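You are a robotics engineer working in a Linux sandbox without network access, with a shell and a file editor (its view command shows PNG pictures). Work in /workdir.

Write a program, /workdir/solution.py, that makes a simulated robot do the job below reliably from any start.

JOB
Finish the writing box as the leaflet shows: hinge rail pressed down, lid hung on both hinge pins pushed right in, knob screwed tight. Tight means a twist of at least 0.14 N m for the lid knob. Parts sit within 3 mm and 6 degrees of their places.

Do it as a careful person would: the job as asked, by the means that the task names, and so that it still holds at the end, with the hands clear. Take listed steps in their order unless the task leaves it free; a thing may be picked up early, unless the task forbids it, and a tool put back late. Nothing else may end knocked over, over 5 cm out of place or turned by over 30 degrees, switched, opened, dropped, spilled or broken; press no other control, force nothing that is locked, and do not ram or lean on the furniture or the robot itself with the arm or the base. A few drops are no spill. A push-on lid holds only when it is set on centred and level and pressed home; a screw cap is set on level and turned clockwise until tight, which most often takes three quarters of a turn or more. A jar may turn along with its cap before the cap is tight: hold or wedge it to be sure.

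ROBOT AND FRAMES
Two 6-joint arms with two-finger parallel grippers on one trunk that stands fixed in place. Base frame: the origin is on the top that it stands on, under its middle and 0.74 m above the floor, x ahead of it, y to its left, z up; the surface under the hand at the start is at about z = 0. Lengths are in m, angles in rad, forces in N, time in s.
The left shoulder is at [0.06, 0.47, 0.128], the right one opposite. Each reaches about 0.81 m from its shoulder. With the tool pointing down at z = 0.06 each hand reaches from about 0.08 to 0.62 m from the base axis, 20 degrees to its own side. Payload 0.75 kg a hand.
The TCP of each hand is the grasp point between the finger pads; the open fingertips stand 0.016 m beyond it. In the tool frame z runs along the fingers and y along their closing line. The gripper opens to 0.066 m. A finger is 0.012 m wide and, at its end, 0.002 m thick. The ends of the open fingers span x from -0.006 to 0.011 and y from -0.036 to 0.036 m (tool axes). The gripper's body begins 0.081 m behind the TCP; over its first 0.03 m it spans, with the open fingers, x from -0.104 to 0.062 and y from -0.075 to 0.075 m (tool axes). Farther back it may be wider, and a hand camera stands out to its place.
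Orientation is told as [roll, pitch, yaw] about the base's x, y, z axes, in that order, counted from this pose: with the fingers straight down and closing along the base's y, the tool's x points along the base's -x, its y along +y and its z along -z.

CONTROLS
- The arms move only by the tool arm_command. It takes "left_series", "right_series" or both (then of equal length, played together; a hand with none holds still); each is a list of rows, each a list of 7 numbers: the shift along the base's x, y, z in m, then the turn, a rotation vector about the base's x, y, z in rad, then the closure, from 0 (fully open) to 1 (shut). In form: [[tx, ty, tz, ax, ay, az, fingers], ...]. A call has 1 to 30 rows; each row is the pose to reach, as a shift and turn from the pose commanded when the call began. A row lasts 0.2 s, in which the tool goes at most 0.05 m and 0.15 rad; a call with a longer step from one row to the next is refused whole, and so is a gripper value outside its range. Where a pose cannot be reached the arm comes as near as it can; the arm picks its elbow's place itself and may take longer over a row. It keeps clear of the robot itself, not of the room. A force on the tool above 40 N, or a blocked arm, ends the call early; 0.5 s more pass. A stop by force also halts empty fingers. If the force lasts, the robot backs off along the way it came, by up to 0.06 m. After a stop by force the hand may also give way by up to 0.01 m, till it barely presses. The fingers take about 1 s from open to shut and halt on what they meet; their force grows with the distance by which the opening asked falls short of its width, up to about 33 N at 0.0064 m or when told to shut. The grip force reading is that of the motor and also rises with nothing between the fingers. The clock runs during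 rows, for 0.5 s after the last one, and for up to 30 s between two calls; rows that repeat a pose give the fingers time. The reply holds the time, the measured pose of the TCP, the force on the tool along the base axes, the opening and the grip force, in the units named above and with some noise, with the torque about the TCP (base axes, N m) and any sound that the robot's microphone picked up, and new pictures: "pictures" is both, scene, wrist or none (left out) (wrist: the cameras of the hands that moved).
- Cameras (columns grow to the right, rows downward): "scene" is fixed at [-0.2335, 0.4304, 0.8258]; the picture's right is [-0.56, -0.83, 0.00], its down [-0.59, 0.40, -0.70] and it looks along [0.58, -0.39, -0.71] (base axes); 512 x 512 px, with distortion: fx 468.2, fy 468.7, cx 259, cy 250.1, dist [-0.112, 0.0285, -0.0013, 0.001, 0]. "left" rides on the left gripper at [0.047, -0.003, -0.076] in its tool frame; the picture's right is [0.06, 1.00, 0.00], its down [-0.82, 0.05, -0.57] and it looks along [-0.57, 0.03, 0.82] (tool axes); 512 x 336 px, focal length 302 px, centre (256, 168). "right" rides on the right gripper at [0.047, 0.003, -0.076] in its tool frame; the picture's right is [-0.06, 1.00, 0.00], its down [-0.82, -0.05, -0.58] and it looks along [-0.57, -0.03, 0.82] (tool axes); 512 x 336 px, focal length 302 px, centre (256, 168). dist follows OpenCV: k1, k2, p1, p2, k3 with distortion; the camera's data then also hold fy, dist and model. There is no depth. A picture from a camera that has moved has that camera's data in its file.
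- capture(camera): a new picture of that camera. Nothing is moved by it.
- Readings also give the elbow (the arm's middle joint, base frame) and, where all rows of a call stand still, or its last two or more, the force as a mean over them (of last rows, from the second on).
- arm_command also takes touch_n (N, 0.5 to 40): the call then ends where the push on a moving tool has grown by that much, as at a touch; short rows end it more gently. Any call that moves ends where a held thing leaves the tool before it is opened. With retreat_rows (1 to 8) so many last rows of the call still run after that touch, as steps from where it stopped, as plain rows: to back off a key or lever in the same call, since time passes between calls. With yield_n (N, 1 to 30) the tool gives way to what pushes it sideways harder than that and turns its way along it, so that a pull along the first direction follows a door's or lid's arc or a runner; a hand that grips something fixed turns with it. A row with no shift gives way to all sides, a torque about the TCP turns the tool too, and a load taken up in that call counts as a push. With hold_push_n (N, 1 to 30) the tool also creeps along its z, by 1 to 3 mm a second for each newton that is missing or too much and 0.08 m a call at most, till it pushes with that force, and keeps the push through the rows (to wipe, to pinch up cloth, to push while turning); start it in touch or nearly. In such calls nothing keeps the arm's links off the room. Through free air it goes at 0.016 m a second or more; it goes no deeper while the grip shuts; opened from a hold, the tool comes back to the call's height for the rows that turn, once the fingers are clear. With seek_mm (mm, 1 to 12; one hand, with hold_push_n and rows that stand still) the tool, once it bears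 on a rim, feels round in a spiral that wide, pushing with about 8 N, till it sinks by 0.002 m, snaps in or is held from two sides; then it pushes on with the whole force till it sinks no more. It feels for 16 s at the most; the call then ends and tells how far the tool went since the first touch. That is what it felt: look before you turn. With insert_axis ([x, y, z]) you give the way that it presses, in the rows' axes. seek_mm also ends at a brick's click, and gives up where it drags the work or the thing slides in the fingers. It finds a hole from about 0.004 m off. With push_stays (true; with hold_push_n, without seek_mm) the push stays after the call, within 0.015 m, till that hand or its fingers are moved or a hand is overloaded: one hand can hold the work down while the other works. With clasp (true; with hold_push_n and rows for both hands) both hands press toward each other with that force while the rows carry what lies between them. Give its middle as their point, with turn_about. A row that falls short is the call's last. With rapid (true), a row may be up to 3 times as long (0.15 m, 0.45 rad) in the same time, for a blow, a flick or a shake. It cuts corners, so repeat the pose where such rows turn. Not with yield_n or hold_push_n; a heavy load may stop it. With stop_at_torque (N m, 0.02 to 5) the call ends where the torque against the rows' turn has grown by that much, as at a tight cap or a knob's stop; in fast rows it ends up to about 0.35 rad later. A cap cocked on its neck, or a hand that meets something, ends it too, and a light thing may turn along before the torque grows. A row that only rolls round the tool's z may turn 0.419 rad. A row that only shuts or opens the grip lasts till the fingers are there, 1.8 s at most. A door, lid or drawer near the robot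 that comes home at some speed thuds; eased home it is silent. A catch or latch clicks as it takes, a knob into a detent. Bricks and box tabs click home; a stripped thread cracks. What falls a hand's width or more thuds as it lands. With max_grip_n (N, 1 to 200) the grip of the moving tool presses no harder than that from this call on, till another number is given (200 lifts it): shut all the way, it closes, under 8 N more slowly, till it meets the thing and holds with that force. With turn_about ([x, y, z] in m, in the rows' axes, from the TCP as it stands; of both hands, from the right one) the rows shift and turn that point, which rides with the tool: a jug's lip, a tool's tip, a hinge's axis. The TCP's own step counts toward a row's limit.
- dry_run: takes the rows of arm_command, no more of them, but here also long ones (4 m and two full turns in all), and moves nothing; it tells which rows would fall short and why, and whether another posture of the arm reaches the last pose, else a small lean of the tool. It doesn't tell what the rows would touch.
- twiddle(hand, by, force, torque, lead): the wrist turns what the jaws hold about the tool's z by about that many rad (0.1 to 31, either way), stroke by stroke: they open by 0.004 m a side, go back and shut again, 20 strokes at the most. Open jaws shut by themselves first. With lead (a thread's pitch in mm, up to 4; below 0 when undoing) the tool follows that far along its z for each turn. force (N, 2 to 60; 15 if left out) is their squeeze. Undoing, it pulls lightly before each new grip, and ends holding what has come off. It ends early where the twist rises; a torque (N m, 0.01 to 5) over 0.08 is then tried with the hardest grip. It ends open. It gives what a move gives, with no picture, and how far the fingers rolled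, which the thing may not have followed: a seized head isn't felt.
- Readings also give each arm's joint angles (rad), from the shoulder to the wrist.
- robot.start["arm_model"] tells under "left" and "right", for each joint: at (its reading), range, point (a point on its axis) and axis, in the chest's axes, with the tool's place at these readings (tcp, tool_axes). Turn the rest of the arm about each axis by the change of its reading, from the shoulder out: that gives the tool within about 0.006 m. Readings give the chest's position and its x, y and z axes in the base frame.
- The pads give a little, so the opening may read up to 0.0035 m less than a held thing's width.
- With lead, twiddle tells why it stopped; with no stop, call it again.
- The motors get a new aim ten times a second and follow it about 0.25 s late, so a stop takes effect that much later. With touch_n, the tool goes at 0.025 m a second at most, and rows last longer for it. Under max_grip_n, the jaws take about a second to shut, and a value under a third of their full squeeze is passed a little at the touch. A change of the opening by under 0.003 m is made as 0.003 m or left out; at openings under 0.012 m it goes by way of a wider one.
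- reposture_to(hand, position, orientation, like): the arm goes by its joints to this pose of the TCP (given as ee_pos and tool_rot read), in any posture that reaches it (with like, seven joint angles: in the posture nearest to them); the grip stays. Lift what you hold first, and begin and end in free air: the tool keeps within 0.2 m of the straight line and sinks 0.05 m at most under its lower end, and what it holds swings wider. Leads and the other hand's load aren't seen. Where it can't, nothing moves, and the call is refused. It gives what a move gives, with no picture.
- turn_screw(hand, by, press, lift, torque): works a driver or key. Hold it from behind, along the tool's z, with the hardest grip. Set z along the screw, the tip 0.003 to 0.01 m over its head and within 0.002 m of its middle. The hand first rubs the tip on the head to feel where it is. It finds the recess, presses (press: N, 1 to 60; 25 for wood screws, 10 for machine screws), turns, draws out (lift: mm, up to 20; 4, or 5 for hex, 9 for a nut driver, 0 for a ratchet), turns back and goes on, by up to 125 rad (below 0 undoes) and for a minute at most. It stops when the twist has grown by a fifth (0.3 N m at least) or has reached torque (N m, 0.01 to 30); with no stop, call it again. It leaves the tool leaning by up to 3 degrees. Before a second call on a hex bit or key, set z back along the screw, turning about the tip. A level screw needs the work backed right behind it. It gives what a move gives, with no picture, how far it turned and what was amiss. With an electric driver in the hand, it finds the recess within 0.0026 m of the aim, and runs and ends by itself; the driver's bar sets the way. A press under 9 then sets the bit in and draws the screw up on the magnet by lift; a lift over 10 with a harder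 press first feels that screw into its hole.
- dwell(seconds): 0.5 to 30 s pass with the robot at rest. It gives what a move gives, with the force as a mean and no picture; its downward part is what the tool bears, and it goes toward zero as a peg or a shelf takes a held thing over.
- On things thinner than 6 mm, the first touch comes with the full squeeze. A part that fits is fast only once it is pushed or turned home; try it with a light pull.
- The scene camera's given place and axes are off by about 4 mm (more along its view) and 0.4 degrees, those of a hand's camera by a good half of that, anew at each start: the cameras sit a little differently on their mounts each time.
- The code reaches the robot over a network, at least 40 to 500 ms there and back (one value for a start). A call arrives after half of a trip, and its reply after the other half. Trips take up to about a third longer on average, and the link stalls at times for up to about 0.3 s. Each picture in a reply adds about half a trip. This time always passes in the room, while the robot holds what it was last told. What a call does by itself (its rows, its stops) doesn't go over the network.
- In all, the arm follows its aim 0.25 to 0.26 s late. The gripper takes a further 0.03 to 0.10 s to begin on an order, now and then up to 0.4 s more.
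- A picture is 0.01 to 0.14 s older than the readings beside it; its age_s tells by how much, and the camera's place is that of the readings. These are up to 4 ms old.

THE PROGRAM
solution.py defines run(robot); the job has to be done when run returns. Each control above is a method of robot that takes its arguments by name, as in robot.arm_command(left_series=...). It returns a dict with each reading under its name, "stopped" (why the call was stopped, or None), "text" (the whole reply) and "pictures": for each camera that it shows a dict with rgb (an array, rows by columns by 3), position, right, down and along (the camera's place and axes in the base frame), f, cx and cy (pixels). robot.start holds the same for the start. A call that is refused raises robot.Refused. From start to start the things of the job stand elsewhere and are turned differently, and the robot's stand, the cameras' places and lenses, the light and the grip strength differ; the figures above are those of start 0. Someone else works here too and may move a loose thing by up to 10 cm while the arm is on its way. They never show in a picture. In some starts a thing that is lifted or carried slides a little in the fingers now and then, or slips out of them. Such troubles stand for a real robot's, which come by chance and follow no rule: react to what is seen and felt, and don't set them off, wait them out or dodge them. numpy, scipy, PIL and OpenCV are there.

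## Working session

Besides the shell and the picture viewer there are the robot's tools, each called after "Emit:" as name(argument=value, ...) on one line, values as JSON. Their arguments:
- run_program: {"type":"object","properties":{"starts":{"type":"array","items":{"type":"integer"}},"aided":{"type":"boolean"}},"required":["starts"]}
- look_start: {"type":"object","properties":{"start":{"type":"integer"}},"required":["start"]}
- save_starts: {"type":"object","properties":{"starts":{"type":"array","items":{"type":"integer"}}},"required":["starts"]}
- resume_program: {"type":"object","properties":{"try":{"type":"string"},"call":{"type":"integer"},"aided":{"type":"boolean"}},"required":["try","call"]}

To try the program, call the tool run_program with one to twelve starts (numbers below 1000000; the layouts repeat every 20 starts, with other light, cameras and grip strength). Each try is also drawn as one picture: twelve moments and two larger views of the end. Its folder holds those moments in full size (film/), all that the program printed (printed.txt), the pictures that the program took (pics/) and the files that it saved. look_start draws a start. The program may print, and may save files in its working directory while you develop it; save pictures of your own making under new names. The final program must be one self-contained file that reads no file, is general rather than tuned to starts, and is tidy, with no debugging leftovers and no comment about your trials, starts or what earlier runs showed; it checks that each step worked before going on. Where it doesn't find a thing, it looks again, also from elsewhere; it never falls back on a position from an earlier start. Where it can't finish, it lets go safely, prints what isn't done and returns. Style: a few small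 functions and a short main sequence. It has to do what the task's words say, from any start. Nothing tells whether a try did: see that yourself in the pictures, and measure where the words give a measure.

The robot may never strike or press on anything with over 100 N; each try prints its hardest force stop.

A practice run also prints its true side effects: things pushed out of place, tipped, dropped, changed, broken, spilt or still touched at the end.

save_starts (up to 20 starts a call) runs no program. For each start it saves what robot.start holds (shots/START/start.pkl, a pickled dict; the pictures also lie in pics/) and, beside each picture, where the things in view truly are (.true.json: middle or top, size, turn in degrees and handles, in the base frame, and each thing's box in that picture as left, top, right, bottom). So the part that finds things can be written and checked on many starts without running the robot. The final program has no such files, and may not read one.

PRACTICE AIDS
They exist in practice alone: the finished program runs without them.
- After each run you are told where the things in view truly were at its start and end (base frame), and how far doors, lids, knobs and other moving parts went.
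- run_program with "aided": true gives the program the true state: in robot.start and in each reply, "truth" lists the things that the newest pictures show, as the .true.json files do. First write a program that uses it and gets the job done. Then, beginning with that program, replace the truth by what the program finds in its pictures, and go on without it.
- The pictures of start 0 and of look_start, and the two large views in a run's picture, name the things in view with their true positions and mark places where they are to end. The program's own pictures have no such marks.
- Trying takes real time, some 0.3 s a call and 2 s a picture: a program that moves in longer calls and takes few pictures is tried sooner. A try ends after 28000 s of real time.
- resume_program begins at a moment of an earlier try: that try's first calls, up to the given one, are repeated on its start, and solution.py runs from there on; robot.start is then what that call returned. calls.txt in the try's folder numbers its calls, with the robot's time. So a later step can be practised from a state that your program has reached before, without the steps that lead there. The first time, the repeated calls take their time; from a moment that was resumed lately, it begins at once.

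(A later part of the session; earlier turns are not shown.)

```bash
cd /workdir && cat src/80_steps.py src/90_main.py
```

```text
# ---------------------------------------------------------------- the steps of the leaflet

def press(arm, force):
    """Presses down on what a hand holds; tells whether it snapped home."""
    if arm.push((0, 0, -force)):
        raise Trouble("pressing was stopped")
    return "snap" in arm.cell.reply["text"]


def fit_partition(cell, part):
    arm = insert(cell, part, 5)
    press(arm, 15)
    confirm(cell, part, (3.5, 3.5, 4))
    release(cell, arm, part)
    confirm(cell, part, (2.5, 2, 1.5))


def fit_rail(cell, part):
    arm = insert(cell, part, 5.5)
    if not any(press(arm, force) for force in (12, 20, 27, 33, 38)):
        confirm(cell, part, (2, 2, 0.8))
    release(cell, arm, part)
    confirm(cell, part, (1.5, 1.5, 1))
    part.pose = part.seat


def fit_lid(cell, part):
    arm = insert(cell, part, 4)
    for beyond in (4, 5.5, 7):
        if to_go(cell, part) > 0.6:
            arm.glide(cell.box.world() @ shift(beyond, 0, -0.5) @ part.seat @ inv(part.pose), pace=3, free=False)
            sight(cell, cell.arms, part, spread(1, 1))
    release(cell, arm, part)
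    confirm(cell, part, (1.4, 1.8, 1.2))


def pass_pin(cell, pin):
    """The hand that reaches a pin lays it in the groove between lid and rail, for the other to take."""
    arm = cell.arm(-pin.side)
    goal = HINGE @ spin("z", 90 - 90 * pin.side) @ shift(0, 12, PLATE + 4.9) @ spin("x", 3.3)
    grasps = [spin("x", -3.3) @ tips_at((0, 9, -4.4), 90, lean) for lean in (22, 12, 30)]
    offer(cell, arm, pin, goal, goal, grasps, eye_at((-22, 0, 80), 55 * arm.sign, 25, 290))
    align(cell, arm, pin, shift(z=4) @ goal, 0.8, (0, 0, -1))
    arm.glide(cell.box.world() @ shift(z=-1.5) @ goal @ inv(pin.pose), pace=3, free=False)
    release(cell, arm, pin)
    sight(cell, cell.arms, pin, spread(2, 3))


def drive_pin(cell, pin, lag):
    """Pushes a pin home by its head with the shut fingers, until they lag so far behind."""
    arm = cell.arm(pin.side)
    nose = np.array([-5.5, 0, 5.3])
    out = to_go(cell, pin)

    def pusher(gap):
        return cell.box.world() @ pin.seat @ hand_at((0, 14.6 + gap, 0), -90, 22) @ shift(*-nose)

    arm.travel(shift(z=25) @ pusher(out + 15), level=110)
    sight(cell, [arm], pin, spread((0.3, 2, 0.3), 0.5))
    arm.grip(0)
    arm.go(pusher(out + 6), within=0.8, pace=12, points=[nose])
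    for gap in np.linspace(out, -lag, int((out + lag) / 2.5) + 2):
        arm.glide(pusher(gap), pace=3, free=False)
        behind = (apply(arm.hand.pose, nose) - apply(pusher(gap), nose))[1] * pin.side
        if behind > lag:
            break
    pin.pose = inv(pin.parent.world()) @ cell.box.world() @ pin.seat @ shift(y=np.clip(gap + behind, 0, out))
    arm.go(pusher(out + 15), shift(z=25) @ pusher(out + 15), pace=12, within=5)
    arm.grip(WIDE)


def seat_pin(cell, pin):
    """Pushes a pin that is part of the way in until it is seen to be right in."""
    for lag in (4, 5, 6, 7, None):
        sight(cell, cell.arms, pin, spread((0.3, 3, 0.3), 0.5))
        if to_go(cell, pin) < 1:
            return
        if lag and engaged(cell, pin):
            drive_pin(cell, pin, lag)
    raise Trouble(f"the {pin.name} does not go right in")


def fit_pin(cell, pin):
    arm = cell.arm(pin.side)
    if pin.parent is None:
        search(cell, pin)
    if cell.holder(pin) or to_go(cell, pin) > 38:
        grasp = pin.plan[-1] if cell.holder(pin) else direct_grasp(cell, pin, [Grasp(arm, placed, pin.width) for placed in pin.grasps])
        if grasp is None or grasp.arm is not arm:
            pass_pin(cell, pin)
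        release(cell, insert(cell, pin, 36), pin, (0, 20 * pin.side, 30))
    else:
        stand_by(cell, arm.other)
        arm.travel(cell.box.world() @ pin.seat @ hand_at((0, 35 + to_go(cell, pin), 35), -90, 22))
        watch(cell, arm.other, pin.post, pin.seat @ pin.grasps[0])
    seat_pin(cell, pin)


def screw(cell, knob):
    """Turns the knob down its stud until the twist stops it, with the hand that has the shorter way."""
    arm = cell.nearest(knob.centre())
    stand_by(cell, arm.other)

    def over(height):
        return hand_at(apply(knob.world(), (0, 0, 22)) + (0, 0, height), -70 * arm.sign)

    for _ in range(6):
        arm.travel(over(22), level=110)
        sight(cell, [arm], knob, spread((0.7, 0.7, 2), 0.5))
        arm.grip(knob.width + SLACK)
        arm.go(over(0), within=0.8, pace=8)
        tight = arm.twiddle(by=31, force=15, torque=0.22, lead=0.7)
        arm.grip(knob.width + SLACK)
        if tight:
            break
    else:
        raise Trouble("the knob does not come tight")
    arm.go(shift(z=25) @ arm.hand.pose, pace=15, within=5)
    arm.travel(over(25))
    arm.grip(WIDE)
    watch(cell, arm.other, eye_at((-71, 0, 85), 70 * arm.sign, 20, 270), inv(cell.box.world()) @ over(0))


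def fit_knob(cell, knob):
    if knob.parent is None:
        search(cell, knob)
    if cell.holder(knob) or to_go(cell, knob) > 7:
        release(cell, insert(cell, knob, 6.5), knob, (0, 0, 22))
    screw(cell, knob)
    confirm(cell, knob, (2.5, 2.5, 1.2))


def fit_rest(cell, part):
    arm = insert(cell, part, 5.3)
    press(arm, 15)
    confirm(cell, part, (2, 2, 2))
    release(cell, arm, part)
    confirm(cell, part, (1.5, 1.5, 1.2))


# ---------------------------------------------------------------- the job

def persist(cell, step, *parts, tries=10):
    """Does a step, beginning it anew from how things then lie whenever it runs into trouble."""
    for _ in range(tries - 1):
        try:
            return step(cell, *parts)
        except (Trouble, np.linalg.LinAlgError):
            with suppress(Trouble):
                recover(cell)
    step(cell, *parts)


def clear_away(cell):
    """Sets down whatever is still held and takes both hands away."""
    recover(cell)
    for part in cell.parts:
        if arm := cell.holder(part):
            put_down(cell, arm, part)
    stand_by(cell, *cell.arms)


def run(robot):
    cell = Cell(robot)
    pins = [(fit_pin, pin) for pin in cell.pins]
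    steps = [(search, cell.lid), (search, cell.knob), (fit_partition, cell.partition), (fit_rail, cell.rail), (fit_lid, cell.lid),
             *pins, (fit_knob, cell.knob), (fit_rest, cell.rest), *pins]
    try:
        persist(cell, survey, tries=3)
        while steps:
            persist(cell, *steps[0])
            steps.pop(0)
    except Exception as trouble:  # whatever it is, the hands still have to let go
        print(f"Stopped because {trouble}. Not done:", ", ".join(dict.fromkeys(part.name for _, part in steps)))
    try:
        persist(cell, clear_away, tries=3)
    except Trouble as trouble:
        print(f"The hands could not be taken away because {trouble}.")
```

```bash
cd /workdir && cat src/25_parts.py src/20_model.py src/50_cell.py
```

```text
# ---------------------------------------------------------------- the parts: where they go and how they are handled

@dataclass(eq=False)
class Part(Frame):
    name: str
    shape: Shape
    side: int  # 1 if the left hand fits it, -1 if the right one
    seat: np.ndarray  # its place in the box's frame
    way: list  # shifts from the seat that lead it in
    marks: list  # points of it that have to be aligned
    tolerance: float  # how exactly, at the start of the way
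    width: float  # between the fingers
    grasps: list  # poses of the hand in its frame, the best first
    post: np.ndarray  # pose in the box's frame from which the other hand watches
    rests: list  # the ways in which it can lie, as (axis, degrees)
    pinches: list  # where else it can be held: point, closing line and width
    twins: list  # turns after which it looks the same
    pose = parent = cov = None  # until it is found
    plan, setbacks = None, 0  # the grasps in which it is and will be held, and how often the present one has failed

    def lose(self):
        """Keeps the last known pose as a hint of where to look."""
        self.pose, self.parent = self.world(), None

    def centre(self):
        return apply(self.world(), self.shape.middle)


def upward(*heights):
    return [(0, 0, z) for z in heights]


def all_round(axis, step):
    return [spin(axis, degrees) for degrees in range(0, 360, step)]


def flips(middle):
    """Half turns about the three axes through a point."""
    return [shift(*middle) @ spin(axis, 180) @ inv(shift(*middle)) for axis in "zxy"]


def make_pin(name, side):
    return Part(name, pin_shape(), side, HINGE @ spin("z", 90 - 90 * side) @ shift(0, 94.7, HINGE_HEIGHT),
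                way=[(0, y * side, 0) for y in (52, 46, 41, 35, 29, 23, 17, 12, 8, 4, 1, -2)],
                marks=[(0, -49, 0), (0, -20, 0)], tolerance=0.6, width=9.8,
                grasps=[pads_at((0, 8.5, 0), -90, 26)] + [tips_at((0, 8, -4.2), -90, lean) for lean in (20, 10, 30)],
                post=eye_at((-22, 115 * side, 80), 45 * side, 32, 200), rests=[("x", 3.3)],
                pinches=[((0, 6, 0), "x", 9.8), ((0, -25, 0), "x", 4.6)], twins=all_round("y", 6))


def make_parts():
    partition = Part("partition", partition_shape(), 1, shift(-45, 30, 21), way=upward(46, 41, 36, 30, 22, 14, 7, 1, -5),
                     marks=[(-51, 0, 0), (51, 0, 0)], tolerance=0.4, width=6,
                     grasps=[hand_at((x, 0, 34), 0, lean) for lean in (0, 15, -15) for x in (-25, 0)],
                     post=eye_at((-45, 30, 65), 90, 30, 260), rests=[("x", 0), ("x", 90)],
                     pinches=[((x, 0, 21), "z", 42) for x in (0, 12, 24)] + [((x, 0, 33), "y", 6) for x in (0, 25, 43)],
                     twins=[np.eye(4)] + flips((0, 0, 21)))
    rail = Part("hinge rail", rail_shape(), -1, HINGE, way=upward(11, 6, 3, 0, -3, -6),
                marks=[(19.6, -89, 0), (19.6, 89, 0)], tolerance=0.45, width=36,
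                grasps=[hand_at((18.5, 0, 18), yaw, lean) for yaw, lean in ((90, 25), (90, 12), (90, 0), (-90, -20), (-90, -8))],
                post=eye_at((-10, 70, 70), -90, 35, 230), rests=[("y", 0), ("y", 165), ("y", 90)],
                pinches=[pinch for y in (0, 38, -38) for pinch in (((18.5, y, 4.5), "x", 36), ((8, y, 4.5), "z", 9), ((29, y, 4.5), "z", 9))],
                twins=[np.eye(4)])
    lid = Part("lid", lid_shape(), -1, HINGE, way=[(-11, 0, 4)] + [(x, 0, -1.5) for x in (-11, -7, -3, 0, 3)],
               marks=[(0, -70, 0), (0, 70, 0)], tolerance=0.6, width=4.5,
               grasps=[pads_at((-49.4, 0, 16), 60 + turn, lean) for turn in (0, 20, -20, 40, 60, -40, 80, -60, 100, 120, -80, 140)
                       for lean in (12, 0, -12, 20)],
               post=eye_at((-30, 70, 75), -90, 40, 230), rests=[("y", 0), ("y", 11), ("y", 180)],
               pinches=[((x, y, 4.5), "z", 9) for x, y in ((-45, 83), (-45, -83), (-12, 0))] + [((-89.5, 0, -9), "x", 8)]
               + [((-49.4, 0, 14), axis, 4.5) for axis in "xy"],
               twins=[np.eye(4)])
    knob = Part("knob", knob_shape(), 1, HINGE @ shift(-49.4, 0, PLATE), way=upward(14, 9, 5, 2, -1, -3),
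                marks=[(0, 0, 0), (0, 0, 24)], tolerance=0.5, width=25.5,
                grasps=[hand_at((0, 0, 22), yaw, lean) for lean in (10, 20, 30, 40, 50) for yaw in (-70, -90)],
                post=eye_at((-71, 0, 85), 70, 20, 270), rests=[("x", 0), ("x", 180), ("x", 72)],
                pinches=[((0, 0, 17), "y", 25.5), ((0, 0, 2), "y", 16)], twins=all_round("z", 15))
    rest = Part("pen rest", rest_shape(), 1, HINGE @ shift(23.4, 0, PLATE), way=upward(10, 5, 2, -1, -4, -7),
                marks=[(0, -26, 0), (0, 26, 0)], tolerance=0.45, width=20,
                grasps=[tips_at((0, 0, 1.5), -90, lean) for lean in (20, 30, 10)],
                post=eye_at((2, 0, 80), 55, 22, 270), rests=[("y", 0), ("y", 90), ("y", 180)],
                pinches=[((0, y, 7.5), axis, width) for y in (0, 28) for axis, width in (("x", 20), ("z", 15))], twins=all_round("z", 180))
    return [partition, rail, lid, make_pin("left pin", 1), make_pin("right pin", -1), knob, rest]


# ---------------------------------------------------------------- the things, each in its own frame

SIDES = (-1, 1)
BOARD_TOP, BOX_TOP, PLATE, HINGE_HEIGHT = 15.0, 65.0, 9.0, 14.5
HINGE = shift(-21.8, 0, BOX_TOP)  # where the rail and the lid meet, in the box's frame


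def bench_shape():
    """Table, board, the box's stops and the holders of the loose parts."""
    table = block("table", (-600, 600), (-900, 900), (-20, 0))
    table.edges = []
    holders = [((x - 9, x + 9), (173, 215), 31) for x in (30.2, 90.2)]
    for k in SIDES:
        holders += [((-63, -27), (95.5 * k, 107.8 * k), 20.8), ((70.3, 110.2), (302.6 + 17.6 * k, 302.6 + 27.5 * k), 22.8),
                    ((58.2, 106), (39 * k - 250, 51 * k - 250), 27), ((-75, -15), (39 * k - 250, 51 * k - 250), 35)]
        holders += [((x + 3 * k, x + 9 * k), (173, 215), 34.8) for x in (30.2, 90.2)]
        for j in SIDES:
            holders += [((60.5 * j - 45, 72.8 * j - 45), (52 * k, 82 * k), 20.8),
                        ((21 * j - 65, 39 * j - 65), (290.2 + 3.6 * k, 290.2 + 16 * k), 32.8)]
    return Shape([table, block("board", (-160, 160), (-360, 360), (0, BOARD_TOP))]
                 + [block("grey", xs, ys, (BOARD_TOP, top)) for xs, ys, top in holders], 1.5)


def leaflet_shape():
    """The room that the leaflet's stand may take behind the board."""
    return Shape([Solid([(x, y, z) for x, z in ((170, 0), (260, 270), (400, 270), (400, 0)) for y in (-350, 250)], "unknown")], 10)


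def box_shape():
    """The box, in the board's frame."""
    walls = (BOARD_TOP, BOX_TOP)
    solids = [block("wood", (-105, 15), (-95, 95), (BOARD_TOP, 21))]
    for k in SIDES:
        solids += [block("wood", (-105, 15), (83 * k, 95 * k), walls), block("wood", (52 * k - 45, 60 * k - 45), (-95, 95), walls),
                   block("wood", (48 * k - 45, 60 * k - 45), (-95, 26.7), walls),
                   block("wood", (48 * k - 45, 60 * k - 45), (33.3, 95), walls),
                   block("hole", (48.3 * k - 45, 52 * k - 45), (26.7, 33.3), (24, 64.7)),
                   lathe("wood", "z", (-2.2, 89 * k, 0), [(BOX_TOP, 2.3), (72, 2.3), (73, 1.8)])]
    return Shape(solids, 1.5)


def hinge_solids(side, spans):
    """Knuckles on both halves of the hinge line, with their leaves on the given side of it."""
    axis, solids = (0, 0, HINGE_HEIGHT), []
    for k in SIDES:
        solids.append(block("steel", (5.5 * side, 16 * side), (45.2 * k, 95 * k), (PLATE, PLATE + 1.1)))
        for a, b in spans:
            solids += [rod("steel", "y", axis, (a * k, b * k), 4.5), rod("hole", "y", axis, ((a - 0.05) * k, (b + 0.05) * k), 2.5)]
    return solids


def rail_shape():
    solids = [block("pine", (0.6, 36.5), (-95, 95), (0, PLATE))] + hinge_solids(1, [(45.3, 60.8), (79.3, 94.7)])
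    for k in SIDES:
        solids += [rod("hole", "z", (19.6, 89 * k, 0), (1, PLATE + 0.05), 2.6),
                   lathe("wood", "z", (23.4, 26 * k, 0), [(PLATE, 2.3), (15, 2.3), (16, 1.8)])]
    return Shape(solids)


def lid_shape():
    apron = [(-91, PLATE), (-84, PLATE), (-84, 0), (-94.9, -17.3), (-87.3, -17.3)]
    return Shape([block("pine", (-84, -0.6), (-95, 95), (0, PLATE)), Solid([(x, 95 * k, z) for x, z in apron for k in SIDES], "pine"),
                  rod("steel", "z", (-49.4, 0, 0), (PLATE, 19.5), 2)] + hinge_solids(-1, [(62, 78)]))


def partition_shape():
    return Shape([block("wood", (-51.5, 51.5), (-3, 3), (0, 42))])


def pin_shape():
    return Shape([lathe("brass", "y", (0, 0, 0), [(-49.2, 0.5), (-44.4, 2.3), (0, 2.3)]),
                  lathe("brass", "y", (0, 0, 0), [(0, 4.9), (11.4, 4.9), (14.6, 2.1)])], 0.7)


def knob_shape():
    return Shape([lathe("yellow", "z", (0, 0, 0), profile) for profile in (
        [(0, 8.2), (2.7, 8.2), (4.7, 6.7)], [(2.9, 6.7), (12.3, 6.7)], [(11.3, 8.9), (13.6, 13), (20.8, 13), (23, 11), (24, 7.2)])])


def rest_shape():
    return Shape([block("red", (-10, 10), (-40, 40), (0, 10))] + [block("red", (5 * k, 10 * k), (-40, 40), (0, 15)) for k in SIDES])


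def finger_shape(side):
    """One finger of a shut gripper, and the room that its slide takes."""
    finger = [(x, y, 15.3) for x in (8.15, -1.9) for y in (0, 1.5)] + [(x, y, -62) for x in (23.7, -29.6) for y in (7.7, 35.4)]
    slide = [(x, y, z) for x, z in ((19, -41), (27, -46), (31, -55), (31, -80), (0, -80), (0, -41)) for y in (6, 36)]
    return Shape([Solid(np.array(finger) * (1, side, 1), "finger"), Solid(np.array(slide) * (1, side, 1), "unknown")])


def hand_shape():
    """The room that the gripper's body, its bracket and the wrist take."""
    return Shape([block("unknown", *spans) for spans in (
        ((-34, 34), (-78, 78), (-112, -81)), ((-120, 0), (-28, 28), (-145, -92)), ((-35, 35), (-35, 35), (-240, -110)),
        ((30, 64), (-14, 14), (-92, -62)))], 4)


# ---------------------------------------------------------------- the workplace

HOLDERS = {"partition": shift(-65, 290, 18), "hinge rail": shift(66.2, -250, 27.2), "left pin": shift(30.4, 216.4, 33.3),
           "right pin": shift(90.2, 171.6, 33.3) @ spin("z", 180), "pen rest": shift(90, 302.3, 23)}


def share(tally, which):
    """How many edge points of a body, or in a view, were found, and what share of them that is."""
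    found, sought = sum((count for key, count in tally.items() if which in key), np.zeros(2))
    return found, found / max(sought, 1)


class Cell:
    """The robot and all that is known of the things round it. A part without a parent frame has yet to be found."""

    def __init__(self, robot):
        self.robot, self.rng = robot, np.random.default_rng(0)
        self.left, self.right = self.arms = [Arm(self, "left", 1), Arm(self, "right", -1)]
        self.scene = Frame("scene", None, camera_pose(robot.start["pictures"]["scene"]), cov=spread((3, 3, 6), 0.3))
        self.board = Frame("board", None, np.eye(4), bench_shape())
        self.box = Frame("box", self.board, np.eye(4), box_shape())
        self.leaflet = Frame("leaflet", self.board, np.eye(4), leaflet_shape())
        self.parts = self.partition, self.rail, self.lid, *self.pins, self.knob, self.rest = make_parts()
        for part in self.parts:
            if part.name in HOLDERS:
                part.parent, part.pose = self.board, HOLDERS[part.name]
                part.cov = spread((1, 1, 0.5), (1, 1, 1))

    def call(self, control, **arguments):
        try:
            self.reply = getattr(self.robot, control)(**arguments)
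        except self.robot.Refused as refusal:
            raise Trouble(f"a move was refused: {refusal}")
        for arm in self.arms:
            arm.read(self.reply)
        return self.reply

    def view(self, camera):
        return View(camera, self.robot.capture(camera=camera.name)["pictures"][camera.name])

    def things(self):
        return [self.board, self.box] + [part for part in self.parts if part.parent]

    def bodies(self):
        return self.things() + [frame for arm in self.arms for frame in (arm.hand, *arm.fingers)]

    def arm(self, sign):
        return self.left if sign > 0 else self.right

    def nearest(self, point):
        return min(self.arms, key=lambda arm: np.linalg.norm(arm.pivots[0] - point))

    def holder(self, part):
        return next((arm for arm in self.arms if part.parent is arm.hand), None)

    def look(self, arms, parts=(), rounds=3):
        """Fits some hands, the box, which has play between its stops, and some parts to new pictures from those hands."""
        self.views = [self.view(arm.camera) for arm in arms]
        priors = [(arm.hand.pose, arm.hand.cov) for arm in arms]
        for arm, view in zip(arms, self.views):
            if arm.hand.cov[0, 0] > 4:
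                self.locate(arm.hand, view, [thing for thing in self.things() if thing not in parts])
        self.box.cov = spread((0.6, 0.6, 0.02), (0.01, 0.01, 0.3))
        tally = fit(self.views, self.bodies(), [arm.hand for arm in arms] + [self.box, *parts], self.things(), rounds)
        self.located = True
        for arm, view, (placed, cov) in zip(arms, self.views, priors):
            if share(tally, view)[1] > 0.45:
                arm.rebias()
            else:
                arm.hand.pose, arm.hand.cov, self.located = placed, cov + spread(2, 0.5), False
        return tally

    def locate(self, frame, view, things):
        """Fits a hand or camera to the things that its view shows, searching ever more widely."""
        placed, cov = frame.pose, frame.cov
        for wider in (1, 4, 9):
            frame.cov = wider * cov
            found, portion = share(fit([view], self.bodies(), [frame], things, seed=wider), view)
            if portion > 0.55 and found > 30 * wider ** 0.5:
                frame.cov = frame.cov + spread(0.7, 0.2)
                return
            frame.pose, frame.cov = placed, cov


def pieces(arm, placed, opening):
    """The body and the fingers of a hand, were it in some pose."""
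    return [Frame("hand", None, placed, arm.hand.shape)] + [
        Frame("finger", None, placed @ shift(y=k * opening / 2), finger.shape) for finger, k in zip(arm.fingers, SIDES)]


def room(cell, arm, placed, opening=WIDE, without=None):
    """How far a hand in some pose stays from all things but one; far below zero if it cannot get there."""
    if arm.solve(placed) is None:
        return -99
    return min(piece.gap(thing) for piece in pieces(arm, placed, opening) for thing in cell.things() + [cell.leaflet] if thing is not without)


def stand_by(cell, *arms, clear_of=()):
    """Takes hands to where each overlooks its half of the board, out of the way of the other hand and of some poses."""
    for arm in arms:
        y = max((inv(cell.board.pose) @ placed)[1, 3] * arm.sign for placed in (arm.other.hand.pose, *clear_of))
        placed = cell.board.pose @ hand_at((-100, (220 + max(y - 20, 0) * 1.2) * arm.sign, 230), -25 * arm.sign, -10)
        if np.linalg.norm(between(arm.hand.pose, placed)) > 25:
            arm.travel(placed, within=15)


def outline(x, y, gap):
    """Points round a rectangle with these half sides, and the outward direction at each."""
    rows = [(along, y * k, 0, 0, k, 0) for along in np.arange(gap - x, x, gap) for k in SIDES]
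    rows += [(x * k, along, 0, k, 0, 0) for along in np.arange(gap - y, y, gap) for k in SIDES]
    return np.split(np.array(rows, float), 2, axis=1)


def find_board(cell, view):
    """Places the board where it stands out warm from the table and the box bright from the board; tells if that fits."""
    centres = np.array([(x, y, 0) for x in range(180, 480, 6) for y in range(-180, 180, 6)])
    (edge, outward), (rim, beyond) = outline(160, 360, 25), outline(54, 89, 10)
    pairs = [(edge - 12 * outward + (0, 0, 8), edge + 12 * outward + (0, 0, 8), (1, 0, -1)),
             (rim + (-45, 0, BOX_TOP), rim + 30 * beyond + (-45, 0, 40), (0.5, 0.5, 0))]
    best = []
    for yaw in range(-24, 25, 3):
        scores = 0
        for *points, weights in pairs:
            inner, outer = (np.log(view.sample(view.pixels(centres[:, None] + apply(spin("z", yaw), p))).clip(0) + 10) for p in points)
            scores = scores + np.clip((inner - outer) @ weights, -0.2, 0.6).sum(1)
        best.append((scores.max(), yaw, *centres[scores.argmax(), :2]))
    _, yaw, x, y = max(best)
    cell.board.pose, cell.board.cov = shift(x, y) @ spin("z", yaw), spread((10, 10, 0.01), (0.001, 0.001, 2))
    tally = fit([view], cell.bodies(), [cell.board], [cell.board, cell.box], rounds=4)
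    return share(tally, cell.board)[1] + share(tally, cell.box)[1] > 0.85


def calibrate_camera(arm):
    """Finds how the camera sits on the hand, from the outlines of the fingers at two openings."""
    views, fingers = [], []
    for opening in (WIDE, 40):
        arm.grip(opening)
        views.append(arm.cell.view(arm.camera))
        fingers.append([Frame("finger", arm.hand, finger.pose, finger.shape) for finger in arm.fingers])
    arm.grip(WIDE)
    for view, pair in zip(views, fingers):
        fit([view], arm.cell.things() + pair, [arm.camera], pair, rounds=4)


def survey(cell):
    """Finds the board, and how each camera sits on its hand and each hand stands to the board."""
    places = [(500, 570, 180), (330, 700, 200), (230, 330, 180)]
    while not find_board(cell, cell.view(cell.scene)):
        if not places:
            raise Trouble("the board is nowhere to be seen")
        for arm in cell.arms:  # an arm may be hiding it
            arm.travel(hand_at(np.multiply(places[0], (1, arm.sign, 1))), within=15)
        places.pop(0)
    stand_by(cell, *cell.arms)
    for arm in cell.arms:
        for _ in range(3):
            arm.forget()
            arm.hand.pose, arm.hand.cov = arm.reading, spread(10, 3.5)
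            if share(cell.look([arm], rounds=4), cell.views[0])[1] > 0.62:
                break
            arm.go(shift(30, -20 * arm.sign, 10) @ arm.reading, within=10)
        else:
            raise Trouble(f"the {arm.side} hand's camera does not make out the board")
        calibrate_camera(arm)
        arm.forget()
        arm.hand.cov = spread(3, 1)
        cell.look([arm])
```

```bash
cd /workdir && cat src/40_arm.py src/60_search.py
```

```text
# ---------------------------------------------------------------- the arms

JOINTS = [0, 1, 3, 4, 5, 6]
MARGINS = np.array([(0.1, -0.1), (0.08, -0.08), (0.55, -0.5), (1.4, -1.4), (2.1, -0.08), (0.25, -0.25)])  # kept from the ends of their ranges
SPAN, WIDE = 599.0, 66.0  # from shoulder to wrist, and between the fingers
STIFFNESS = np.array([110, 330, 330, 50, 130, 30]) * 1000.0  # N mm for each rad


class Trouble(Exception):
    """A step did not go as it should."""


def camera_pose(picture):
    placed = shift(*np.array(picture["position"]) * 1000)
    placed[:3, :3] = Rotation.from_matrix(np.array([picture[axis] for axis in ("right", "down", "along")]).T).as_matrix()
    return placed


def line(start, end, pace):
    """Poses from start to end, pace millimetres (or as many times 3 mrad) apart."""
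    step = between(start, end)
    count = int(np.ceil(max(np.linalg.norm(step[:3]), np.linalg.norm(step[3:]) / 0.003, 1e-6) / pace))
    return [moved(start, step * k / count) for k in range(1, count + 1)]


class Arm:
    """One arm with its hand, its camera, and what has been learnt about its joints."""

    def __init__(self, cell, side, sign):
        self.cell, self.side, self.sign = cell, side, sign
        start = cell.robot.start
        model, chest = start["arm_model"][side], np.array(start["chest position"])
        self.zero, self.limits = np.array(model["at"])[JOINTS], np.array(model["range"])[JOINTS]
        self.pivots, self.axes = (np.array(model["point"])[JOINTS] + chest) * 1000, unit(np.array(model["axis"])[JOINTS])
        self.tool = shift(*(model["tcp"] + chest) * 1000)
        self.tool[:3, :3] = Rotation.from_matrix(np.array(model["tool_axes"]).T).as_matrix()
        self.drag = np.array([(0, play) for play in (4, 11, 6, 3, 3, 2.5)]) / 1000  # each joint's sag and play
        self.drag_cov = np.tile(np.diag([0.006, 0.003]) ** 2, (6, 1, 1))
        self.hand = Frame(side + " hand", None, np.eye(4), hand_shape(), spread(10, 3.5))
        self.fingers = [Frame("finger", self.hand, np.eye(4), finger_shape(k)) for k in SIDES]
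        self.joints, self.closure = self.zero, 0.0
        self.forget()
        self.read(start)
        self.aim = self.reading
        self.camera = Frame(side, self.hand, inv(self.reading) @ camera_pose(start["pictures"][side]), cov=spread(2, 0.2))

    @property
    def other(self):
        return self.cell.arm(-self.sign)

    def forward(self, joints):
        """The tool's pose and its Jacobian."""
        placed, pivots, axes = np.eye(4), [], []
        turns = Rotation.from_rotvec(self.axes * (joints - self.zero)[:, None]).as_matrix()
        for pivot, axis, turn in zip(self.pivots, self.axes, turns):
            pivots.append(apply(placed, pivot))
            axes.append(placed[:3, :3] @ axis)
            placed = placed @ np.block([[turn, (pivot - turn @ pivot)[:, None]], [0, 0, 0, 1]])
        placed = placed @ self.tool
        return placed, np.c_[np.cross(axes, placed[:3, 3] - pivots), axes].T

    def inverse(self, target, joints):
        for _ in range(30):
            placed, jacobian = self.forward(joints)
            step = np.linalg.solve(jacobian, between(placed, target))
            joints = joints + step / max(1, np.abs(step).max() / 0.3)
            if np.abs(step).max() < 1e-4:
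                break
        return joints

    def stretch(self, placed):
        """The way from the shoulder to the wrist."""
        return apply(placed @ inv(self.tool), self.pivots[4]) - self.pivots[1]

    def drawn_in(self, placed):
        """A pose, moved toward the shoulder if the arm does not reach that far."""
        out = self.stretch(moved(placed, -self.residue))
        return shift(*unit(out * (1, 1, 0)) * min(SPAN - np.linalg.norm(out), 0)) @ placed

    def solve(self, target, caution=1.0):
        """The joint angles for a pose with the elbow up and the wrist unwound, or None if it is out of reach."""
        target = moved(target, -self.offset)
        out = self.stretch(target)
        if np.hypot(*out[:2]) < 90 or np.linalg.norm(out) > SPAN + 6:
            return None
        seed = np.array([-np.arctan2(out[1], out[0]), 0.2, 1.4, 0, 1.54, 0])
        seed[5] = between(self.forward(seed)[0], target)[5]
        joints = self.inverse(target, seed) - self.bias
        joints[5] = (joints[5] + np.pi) % (2 * np.pi) - np.pi
        low, high = (self.limits + caution * MARGINS).T
        there = np.abs(between(self.forward(joints + self.bias)[0], target)).max() < 0.01
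        return joints if there and (low < joints).all() and (joints < high).all() else None

    def read(self, reply):
        """Takes in a reply's readings; the farther the joints went, the less sure the hand's true pose."""
        value = {key[len(self.side) + 1:]: np.array(item) for key, item in reply.items() if key.startswith(self.side + "_")}
        self.reading = shift(*value["ee_pos"] * 1000) @ pose(turn=Rotation.from_euler("xyz", value["tool_rot"]).as_rotvec()) @ DOWN
        joints = self.inverse(self.reading, value["joint angles"][JOINTS])
        travel, self.joints = np.linalg.norm(joints - self.joints), joints
        self.residue, self.roamed = self.offset + (self.residue - self.offset) * np.exp(-travel ** 2), self.roamed + travel
        self.hand.pose = moved(self.forward(joints + self.bias)[0], self.residue)
        self.hand.cov = self.hand.cov + spread(3.5, 1.2) * min(travel, 1.0) ** 1.5 + spread(0.15, 0.05)
        self.drag_cov += np.diag([0.005 ** 2, 0.001 ** 2]) * min(travel, 1.0) + np.diag([0.0004, 0.0001]) ** 2
        self.opening, self.force = 1000 * float(value["opening"]), value.get("mean force", value["ft_force"])
        for finger, k in zip(self.fingers, SIDES):
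            finger.pose = shift(y=k * self.opening / 2)

    def forget(self):
        """Knows nothing of the errors of the readings: each joint's bias, the stand's offset, and a residue that holds near by."""
        self.bias, self.offset, self.residue, self.roamed = np.zeros(6), np.zeros(6), np.zeros(6), 1.0
        self.error_cov = np.diag(np.r_[np.repeat((1, 3), 3) * DEG, np.repeat((5, 0.1 * DEG), 3)] ** 2)

    def rebias(self):
        """Learns about those errors from the hand's fitted pose."""
        placed, jacobian = self.forward(self.joints + self.bias)
        rows = np.c_[jacobian, np.eye(6)]
        gain = self.error_cov @ rows.T @ inv(rows @ self.error_cov @ rows.T + spread(2, 0.3) / np.clip(self.roamed, 0.02, 1))
        step = gain @ between(moved(placed, self.offset), self.hand.pose)
        self.bias, self.offset, self.error_cov = self.bias + step[:6], self.offset + step[6:], self.error_cov - gain @ rows @ self.error_cov
        self.residue, self.roamed = between(self.forward(self.joints + self.bias)[0], self.hand.pose), 0.0

    def send(self, aims, **options):
        """Commands some poses (as the readings give them) in turn; returns why the arm stopped, if it did."""
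        aims = [aim for start, end in zip([self.aim] + aims, aims) for aim in line(start, end, 45)]
        for first in range(0, len(aims), 30):
            rows = [np.r_[between(self.aim, aim) / (1000, 1000, 1000, 1, 1, 1), self.closure].tolist() for aim in aims[first:first + 30]]
            reply = self.cell.call("arm_command", **{self.side + "_series": rows}, **options)
            self.aim = self.reading if reply["stopped"] else aims[first:first + 30][-1]
            if reply["stopped"]:
                return reply["stopped"]
            if "out of reach" in reply["text"]:
                self.aim = self.forward(self.joints - self.drag[:, 0])[0]
                return "out of reach"

    def glide(self, *waypoints, pace=30, free=True):
        """Takes the hand through the waypoints on straight lines, each joint's aim leading it by its friction."""
        path, last = [self.joints], self.hand.pose
        for waypoint in waypoints:
            for placed in line(last, waypoint, pace):
                path.append(self.inverse(moved(self.drawn_in(placed), -self.residue), path[-1] + self.bias) - self.bias)
            last = waypoint
        if np.abs(np.diff(path, axis=0)).max() > 0.8:
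            raise Trouble(f"the {self.side} arm cannot go where it has to")
        sag, play = self.drag.T
        ways = np.clip(np.diff(path, axis=0) / 0.0005, -1, 1)
        aims = [path[0] + ways[0] * play, *(path[1:] + ways * play)] + [path[-1] + ways[-1] * play] * 2 + [path[-1]]
        if stopped := self.send([self.forward(aim - sag)[0] for aim in aims]):
            raise Trouble(f"the {self.side} arm stopped: {stopped}")
        if free and np.linalg.norm(self.force) > 15 and np.linalg.norm(between(self.hand.pose, last)[:3]) > 7:
            raise Trouble(f"the {self.side} hand has met something")
        if free:
            self.learn(ways[-1], self.joints - path[-1])

    def learn(self, ways, errors):
        """Updates each joint's sag and play from how far it came to rest from its goal."""
        for j, (way, error) in enumerate(zip(ways, errors)):
            if abs(way) > 0.9:
                row = np.array([1, -way])
                gain = self.drag_cov[j] @ row / (row @ self.drag_cov[j] @ row + 0.002 ** 2)
                self.drag[j] += gain * np.clip(error, -0.03, 0.03)
                self.drag_cov[j] -= np.outer(gain, row @ self.drag_cov[j])
        self.drag = np.clip(self.drag, (-0.07, 0.001), (0.07, 0.03))

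    def go(self, *waypoints, within=3.0, pace=30, points=((0, 0, 0), (60, 0, 0), (0, 60, 0))):
        """Glides, then corrects until some points of the hand rest within so many millimetres of their goal."""
        self.glide(*waypoints, pace=pace)
        for attempt in range(12):
            errors = (apply(self.hand.pose, points) - apply(self.drawn_in(waypoints[-1]), points)) * (1, 1, 0.7)
            if np.linalg.norm(errors, axis=1).max() < within * (1 + attempt / 15):
                break
            self.glide(waypoints[-1], pace=pace)

    def travel(self, target, level=135, within=3.0):
        """Goes up to a level, across with the wrist turning the way that it can, and down to a pose."""
        start, end = (shift(z=max(level - placed[2, 3], 0)) @ placed for placed in (self.hand.pose, target))
        joints = self.solve(self.drawn_in(target), caution=0.3)
        if joints is None:
            raise Trouble(f"the {self.side} arm cannot reach where it has to")
        middle = self.forward((self.joints + joints) / 2)[0]
        middle[:3, 3] = (start[:3, 3] + end[:3, 3]) / 2
        if np.linalg.norm(between(start, end)[:3]) > 120:
            self.glide(start, middle, pace=35)
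            self.go(end, target, within=within, pace=35)
        else:
            self.go(start, middle, end, target, within=within, pace=35)

    def push(self, force, point=(0, 0, 0), rows=4):
        """Leans on what the hand touches, with a force (N, base axes) at one of its points."""
        placed, jacobian = self.forward(self.joints + self.bias)
        bend = jacobian.T @ np.r_[force, np.cross(placed[:3, :3] @ point, force)] / STIFFNESS
        sag, play = self.drag.T
        aim = self.forward(self.joints + bend + np.clip(bend / 0.002, -1, 1) * play - sag)[0]
        return self.send(line(self.aim, aim, 4) + [aim] * rows)

    def relax(self):
        """Stops leaning on anything."""
        self.send(line(self.aim, self.forward(self.joints - self.drag[:, 0])[0], 8))

    def twiddle(self, **options):
        """Turns what is between the fingers; tells whether the twist stopped it."""
        reply = self.cell.call("twiddle", hand=self.side, **options)
        self.aim, self.closure = self.forward(self.joints - self.drag[:, 0])[0], 1 - min(self.opening / WIDE, 1)
        return "twist" in (reply["stopped"] or "")

    def grip(self, opening, **options):
        self.closure = 1 - opening / WIDE
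        self.send([self.aim] * 3, **options)


# ---------------------------------------------------------------- finding a part that may be anywhere

class Relief:
    """The height of all that is known to stand on the table."""

    def __init__(self, cell):
        self.corner = cell.board.pose[:2, 3] - (300, 500)
        grid = np.stack(np.meshgrid(np.arange(0, 501, 3), np.arange(0, 1001, 3), indexing="ij"), -1) + self.corner
        eye = np.array([0, 0, 1e5])
        rays = unit(np.c_[grid.reshape(-1, 2), np.zeros(grid[..., 0].size)] - eye)
        heights = eye[2] + cast([thing for thing in cell.things() if cell.board in thing.chain()], eye, rays)[0] * rays[:, 2]
        self.heights = cv2.erode(heights.reshape(grid.shape[:2]).clip(0).astype(np.float32), np.ones((3, 3)))

    def under(self, points):
        cells = np.clip(np.round((points[..., :2] - self.corner) / 3).astype(int), 0, np.array(self.heights.shape) - 1)
        return self.heights[cells[..., 0], cells[..., 1]]


class Clues:
    """What a view shows that the known things do not explain: patches of a part's colour, and edges in eight directions."""

    def __init__(self, cell, view, part):
        self.view = view
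        grid = np.stack(np.meshgrid(*(np.arange(1, size, 3) for size in view.size)), -1)
        rays = view.rays(grid.reshape(-1, 2))
        distance, material, _ = cast(cell.things() + view.hands, view.eye(), rays)
        x, y, _ = apply(inv(cell.board.pose), view.eye() + rays * np.minimum(distance, 1e4)[:, None]).T
        open_ground = (x > -300) & (x < 175) & (np.abs(y) < 500) & (material < MATERIALS.index("finger"))
        self.distance, material = (cv2.resize(a.reshape(grid.shape[:2]).astype(np.float32), tuple(view.size), interpolation=cv2.INTER_NEAREST)
                                   for a in (np.where(open_ground, distance, 0), np.where(open_ground, material, UNKNOWN)))
        self.colour = self.stray_colour(material.astype(int), view.palette(cell.things()), part.shape.solids[0].material)
        self.edges = self.stray_edges(Edges(view, cell.things(), cell.things(), gap=2))

    def stray_colour(self, material, palette, wanted):
        """From 1, where a pixel has the wanted colour and should have another, to -1, where it has that other."""
        colour = features(self.view.rgb)
        misfit = np.linalg.norm(colour - palette[MATERIALS.index("finger")], axis=2)
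        for k in np.unique(material[material != UNKNOWN]):
            if (material == k).sum() > 3000:
                palette[k] = np.median(colour[material == k], axis=0)
            near = cv2.dilate((material == k).astype(np.uint8), np.ones((5, 5))) > 0
            misfit[near] = np.minimum(misfit, np.linalg.norm(colour - palette[k], axis=2))[near]
        return np.clip((misfit - np.linalg.norm(colour - palette[wanted], axis=2)) / 0.3, -1, 1) * (material != UNKNOWN)

    def stray_edges(self, known):
        """For each direction of the normal, how much of an edge there is at each pixel, apart from the known edges."""
        logs = np.log(self.view.rgb.clip(0) + 14)
        down, across = np.gradient(logs, axis=(0, 1))
        maps = []
        for normal in np.c_[np.cos(np.arange(8) * np.pi / 8), np.sin(np.arange(8) * np.pi / 8)]:
            stroke = cv2.line(np.zeros((11, 11), np.float32), *(tuple(np.round(5 + 5 * k * normal[::-1] * (1, -1)).astype(int)) for k in SIDES), 1)
            slope, sideways = (np.linalg.norm(cv2.filter2D(across * a + down * b, -1, stroke / stroke.sum()), axis=2)
                               for a, b in (normal, normal[::-1] * (1, -1)))
            explained = np.zeros(slope.shape, np.uint8)
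            explained[tuple(known.pixels[np.abs(known.normal @ normal) > 0.85].round().astype(int).T[::-1])] = 1
            clutter = cv2.blur(slope, (13, 13)) + sideways + 0.02
            maps.append(slope ** 4 / (slope ** 4 + clutter ** 4) * (cv2.dilate(explained, np.ones((7, 7))) == 0))
        return np.array(maps, np.float32)

    def sharpen(self, reach):
        """Sets by how many pixels an edge may be missed."""
        self.near = np.array([cv2.blur(cv2.dilate(plane, np.ones((reach, reach))), (reach, reach)) for plane in self.edges])

    def project(self, poses, points):
        """Pixels of some points for many poses, as columns and rows, and whether they show."""
        relative = (inv(self.view.frame.world()) @ poses).astype(np.float32)
        local = points.astype(np.float32) @ relative[:, :3, :3].transpose(0, 2, 1) + relative[:, None, :3, 3]
        pixels = self.view.distort(local[..., :2] / np.maximum(local[..., 2:], 1)) * self.view.focal + self.view.centre
        cells = tuple(np.clip(pixels[..., k] + 0.5, 0, self.view.size[k] - 1).astype(int) for k in (1, 0))
        return pixels, cells, self.view.inside(pixels) & (np.linalg.norm(local, axis=2) < self.distance[cells] + 5)

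    def score(self, poses, shape, index, inner):
        """How well some edge points and inner points of a shape agree with the clues, for many poses."""
        points = shape.points[index]
        pixels, cells, shows = self.project(poses, points)
        along = self.project(poses, points + shape.steps[index])[0] - pixels
        direction = np.round(np.arctan2(along[..., 0], -along[..., 1]) * 8 / np.pi).astype(int) % 8
        eyes = ((self.view.eye() - poses[:, None, :3, 3]) @ poses[:, :3, :3])[:, 0]
        first, second = (eyes @ normal.T > (normal * points).sum(1) for normal in (shape.first[index], shape.second[index]))
        drawn = (first != second) + 0.5 * (first & second & shape.sharp[index])
        edges = ((self.near[(direction, *cells)] - 0.3) * drawn * shows).sum(1) / (drawn.sum(1) + 1)
        _, cells, shows = self.project(poses, inner)
        return edges + 0.4 * (self.colour[cells] * shows).mean(1)


def turns(vectors):
    poses = np.tile(np.eye(4), (len(vectors), 1, 1))
    poses[:, :3, :3] = Rotation.from_rotvec(vectors).as_matrix()
    return poses


def scatter(cell, clues, part, count, tilted):
    """Random poses in which a part might have come to lie, level or tilted, where the clues allow."""
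    shape, relief, rng = part.shape, Relief(cell), cell.rng
    clue = max(clues, key=lambda clue: (clue.colour > 0.3).sum())
    odds = (cv2.blur(clue.colour, (5, 5)).clip(0) ** 2 + 0.05 * (np.abs(clue.colour) < 0.2) + 1e-9) * (clue.distance > 0) + 1e-12
    rows, columns = np.unravel_index(rng.choice(odds.size, count, p=(odds / odds.sum()).ravel()), odds.shape)
    rays = clue.view.rays(np.c_[columns, rows])
    places = clue.view.eye() + rays * (clue.distance[rows, columns] - rng.uniform(0, 30, count))[:, None]
    poses = (turns(rng.normal(0, (0.4, 0.4, 0), (count, 3)) * tilted) @ turns(rng.uniform(-np.pi, np.pi, (count, 1)) * (0, 0, 1))
             @ np.array([spin(*rest) for rest in part.rests])[rng.integers(len(part.rests), size=count)] @ shift(*-shape.middle))
    poses[:, :3, 3] += places + rng.normal(0, shape.size / 10, (count, 3))
    probes = shape.probes[np.r_[ConvexHull(shape.probes).vertices[:40], rng.choice(len(shape.probes), 40)]]
    for chunk in np.array_split(poses, count // 4000):
        points = probes @ chunk[:, :3, :3].transpose(0, 2, 1) + chunk[:, None, :3, 3]
        chunk[:, 2, 3] += (relief.under(points) - points[..., 2]).max(1)
    return poses


def sift(cell, clues, part, tilted):
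    """Nudges and thins out many poses of a part by some clues; returns the best few that differ."""
    shape, rng = part.shape, cell.rng
    index = rng.choice(np.flatnonzero([shape.solids[k].material == shape.solids[0].material for k in shape.solid]), 120)
    inner = 0.85 * shape.points[index[:40]] + 0.15 * shape.points[index[40:80]]

    def score(poses):
        return np.concatenate([np.mean([clue.score(chunk, shape, index, inner) for clue in clues], axis=0)
                               for chunk in np.array_split(poses, len(poses) // 2000 + 1)])

    poses, best = scatter(cell, clues, part, 32000, tilted), []
    for reach, keep, nudge in ((11, 250, 6), (11, 200, 5), (9, 140, 4), (7, 100, 3), (7, 70, 2), (5, 50, 1.5), (5, 40, 1), (3, 40, 0)):
        for clue in clues:
            clue.sharpen(reach)
        poses = poses[np.argsort(-score(poses))[:keep]]
        steps = rng.normal(0, nudge, (keep * 40, 6)) * (rng.random((keep * 40, 6)) < 0.5) * (1, 1, tilted, tilted, tilted, 1)
        steps[::40] = 0
        tries = np.repeat(poses @ shift(*shape.middle), 40, axis=0)
        tries[:, :3, :3] = turns(steps[:, 3:] * 1.5 / shape.size)[:, :3, :3] @ tries[:, :3, :3]
        tries[:, :3, 3] += steps[:, :3] - tries[:, :3, :3] @ shape.middle
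        poses = tries[40 * np.arange(keep) + score(tries).reshape(keep, 40).argmax(1)]
    while len(poses) and len(best) < 4:
        best.append(poses[0])
        poses = poses[np.abs((poses - poses[0])[:, :3] @ np.c_[shape.corners, np.ones(len(shape.corners))].T).max((1, 2)) > 8]
    return best


def recognise(cell, views, part):
    """Fits a lost part to some views from its likeliest poses and from its seat; keeps the best and tells how good it is."""
    clues, results = [Clues(cell, view, part) for view in views], []
    guesses = sift(cell, clues, part, True) + sift(cell, clues, part, False)
    guesses += [guesses[0] @ flip for flip in flips(part.shape.middle)]
    guesses += [cell.box.world() @ shift(*step) @ part.seat for step in [(0, 0, 0), *part.way[2:-2:2]]]
    part.parent = cell.board
    for guess in guesses:
        part.pose, part.cov = inv(cell.board.pose) @ guess, spread(2, 3)
        found, portion = share(fit(views, cell.things(), [part], [part]), part)
        gap = 0 if engaged(cell, part) else min(part.gap(thing) for thing in cell.things() if thing is not part)
        quality = portion * found / (found + 8) - 0.03 * max(gap - 1.5, 0) - 0.07 * max(-gap - 1.5, 0)
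        results.append((quality + 0.08 * np.log(found + 1), quality, part.pose, part.cov))
    _, quality, part.pose, part.cov = max(results, key=lambda result: result[0])
    return quality


def keep(cell, view):
    """Makes a view independent of where the hands go next."""
    view.frame = Frame(view.frame.name, None, view.frame.world())
    view.hands = [Frame(body.name, None, body.world(), body.shape) for body in cell.bodies() if body not in cell.things()]
    return view


def views_from(cell, arm, places, count):
    """Pictures from the first few of some poses that a hand can take."""
    views = []
    for placed in places:
        if len(views) < count and room(cell, arm, placed) > 20:
            stand_by(cell, arm.other, clear_of=[placed])
            arm.travel(placed, within=10)
            cell.look([arm])
            views.append(keep(cell, cell.views[0]))
    stand_by(cell, arm)
    return views


def close_views(cell, part):
    """Two pictures, from different sides, of where a lost part is thought to be."""
    middle = np.minimum(part.centre(), (np.inf, np.inf, BOX_TOP))
    arm = cell.nearest(middle)
    out = middle - arm.pivots[0]
    heading = np.arctan2(out[1], out[0]) / DEG + cell.rng.uniform(-10, 10)
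    distance = 150 + 0.6 * part.shape.size
    return views_from(cell, arm, [eye_at(middle, heading + turn * arm.sign, dip, distance + back) @ shift(x=0.15 * distance)
                                  for back in (0, 40) for turn, dip in ((0, 55), (-50, 55), (50, 55), (0, 70), (0, 40), (-90, 70))], 2)


def overviews(cell, part):
    """Pictures of the table from more and more places, beginning where a part was last known to be."""
    if part.pose is not None:
        yield close_views(cell, part)
    arms = [cell.arm(part.side), cell.arm(-part.side)]
    for arm in arms:
        cell.look([arm])
        yield [keep(cell, cell.views[0])]
    cell.locate(cell.scene, view := cell.view(cell.scene), cell.things())
    yield [keep(cell, view)]
    for x, y, yaw, dip in ((-20, 60, -70, 70), (60, 200, -90, 65), (-130, 80, -100, 75), (-20, 330, 0, 80), (60, 20, -60, 60)):
        for arm in arms:
            yield views_from(cell, arm, [cell.board.pose @ eye_at((x, y * arm.sign, BOARD_TOP), yaw * arm.sign, dip, 300)], 1)


def check_neighbours(cell, views, part):
    """Looks whether the loose parts beside a part are still where they were, and finds those that are not."""
    for other in cell.parts:
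        if other is not part and other.parent is cell.board and other.gap(part) < 30:
            other.cov = spread(1, 1)
            tally = fit(views, cell.things(), [other], [other])
            if tally and share(tally, other)[1] < 0.45:
                other.lose()
                search(cell, other)


def search(cell, part):
    """Finds a lost part, first roughly and then from near by."""
    stand_by(cell, *cell.arms)
    for views in overviews(cell, part):
        if views and recognise(cell, views, part) > 0.35:
            part.lose()
            if (views := close_views(cell, part)) and recognise(cell, views, part) > 0.55:
                return check_neighbours(cell, views, part)
        part.lose()
    raise Trouble(f"the {part.name} is nowhere to be seen")
```

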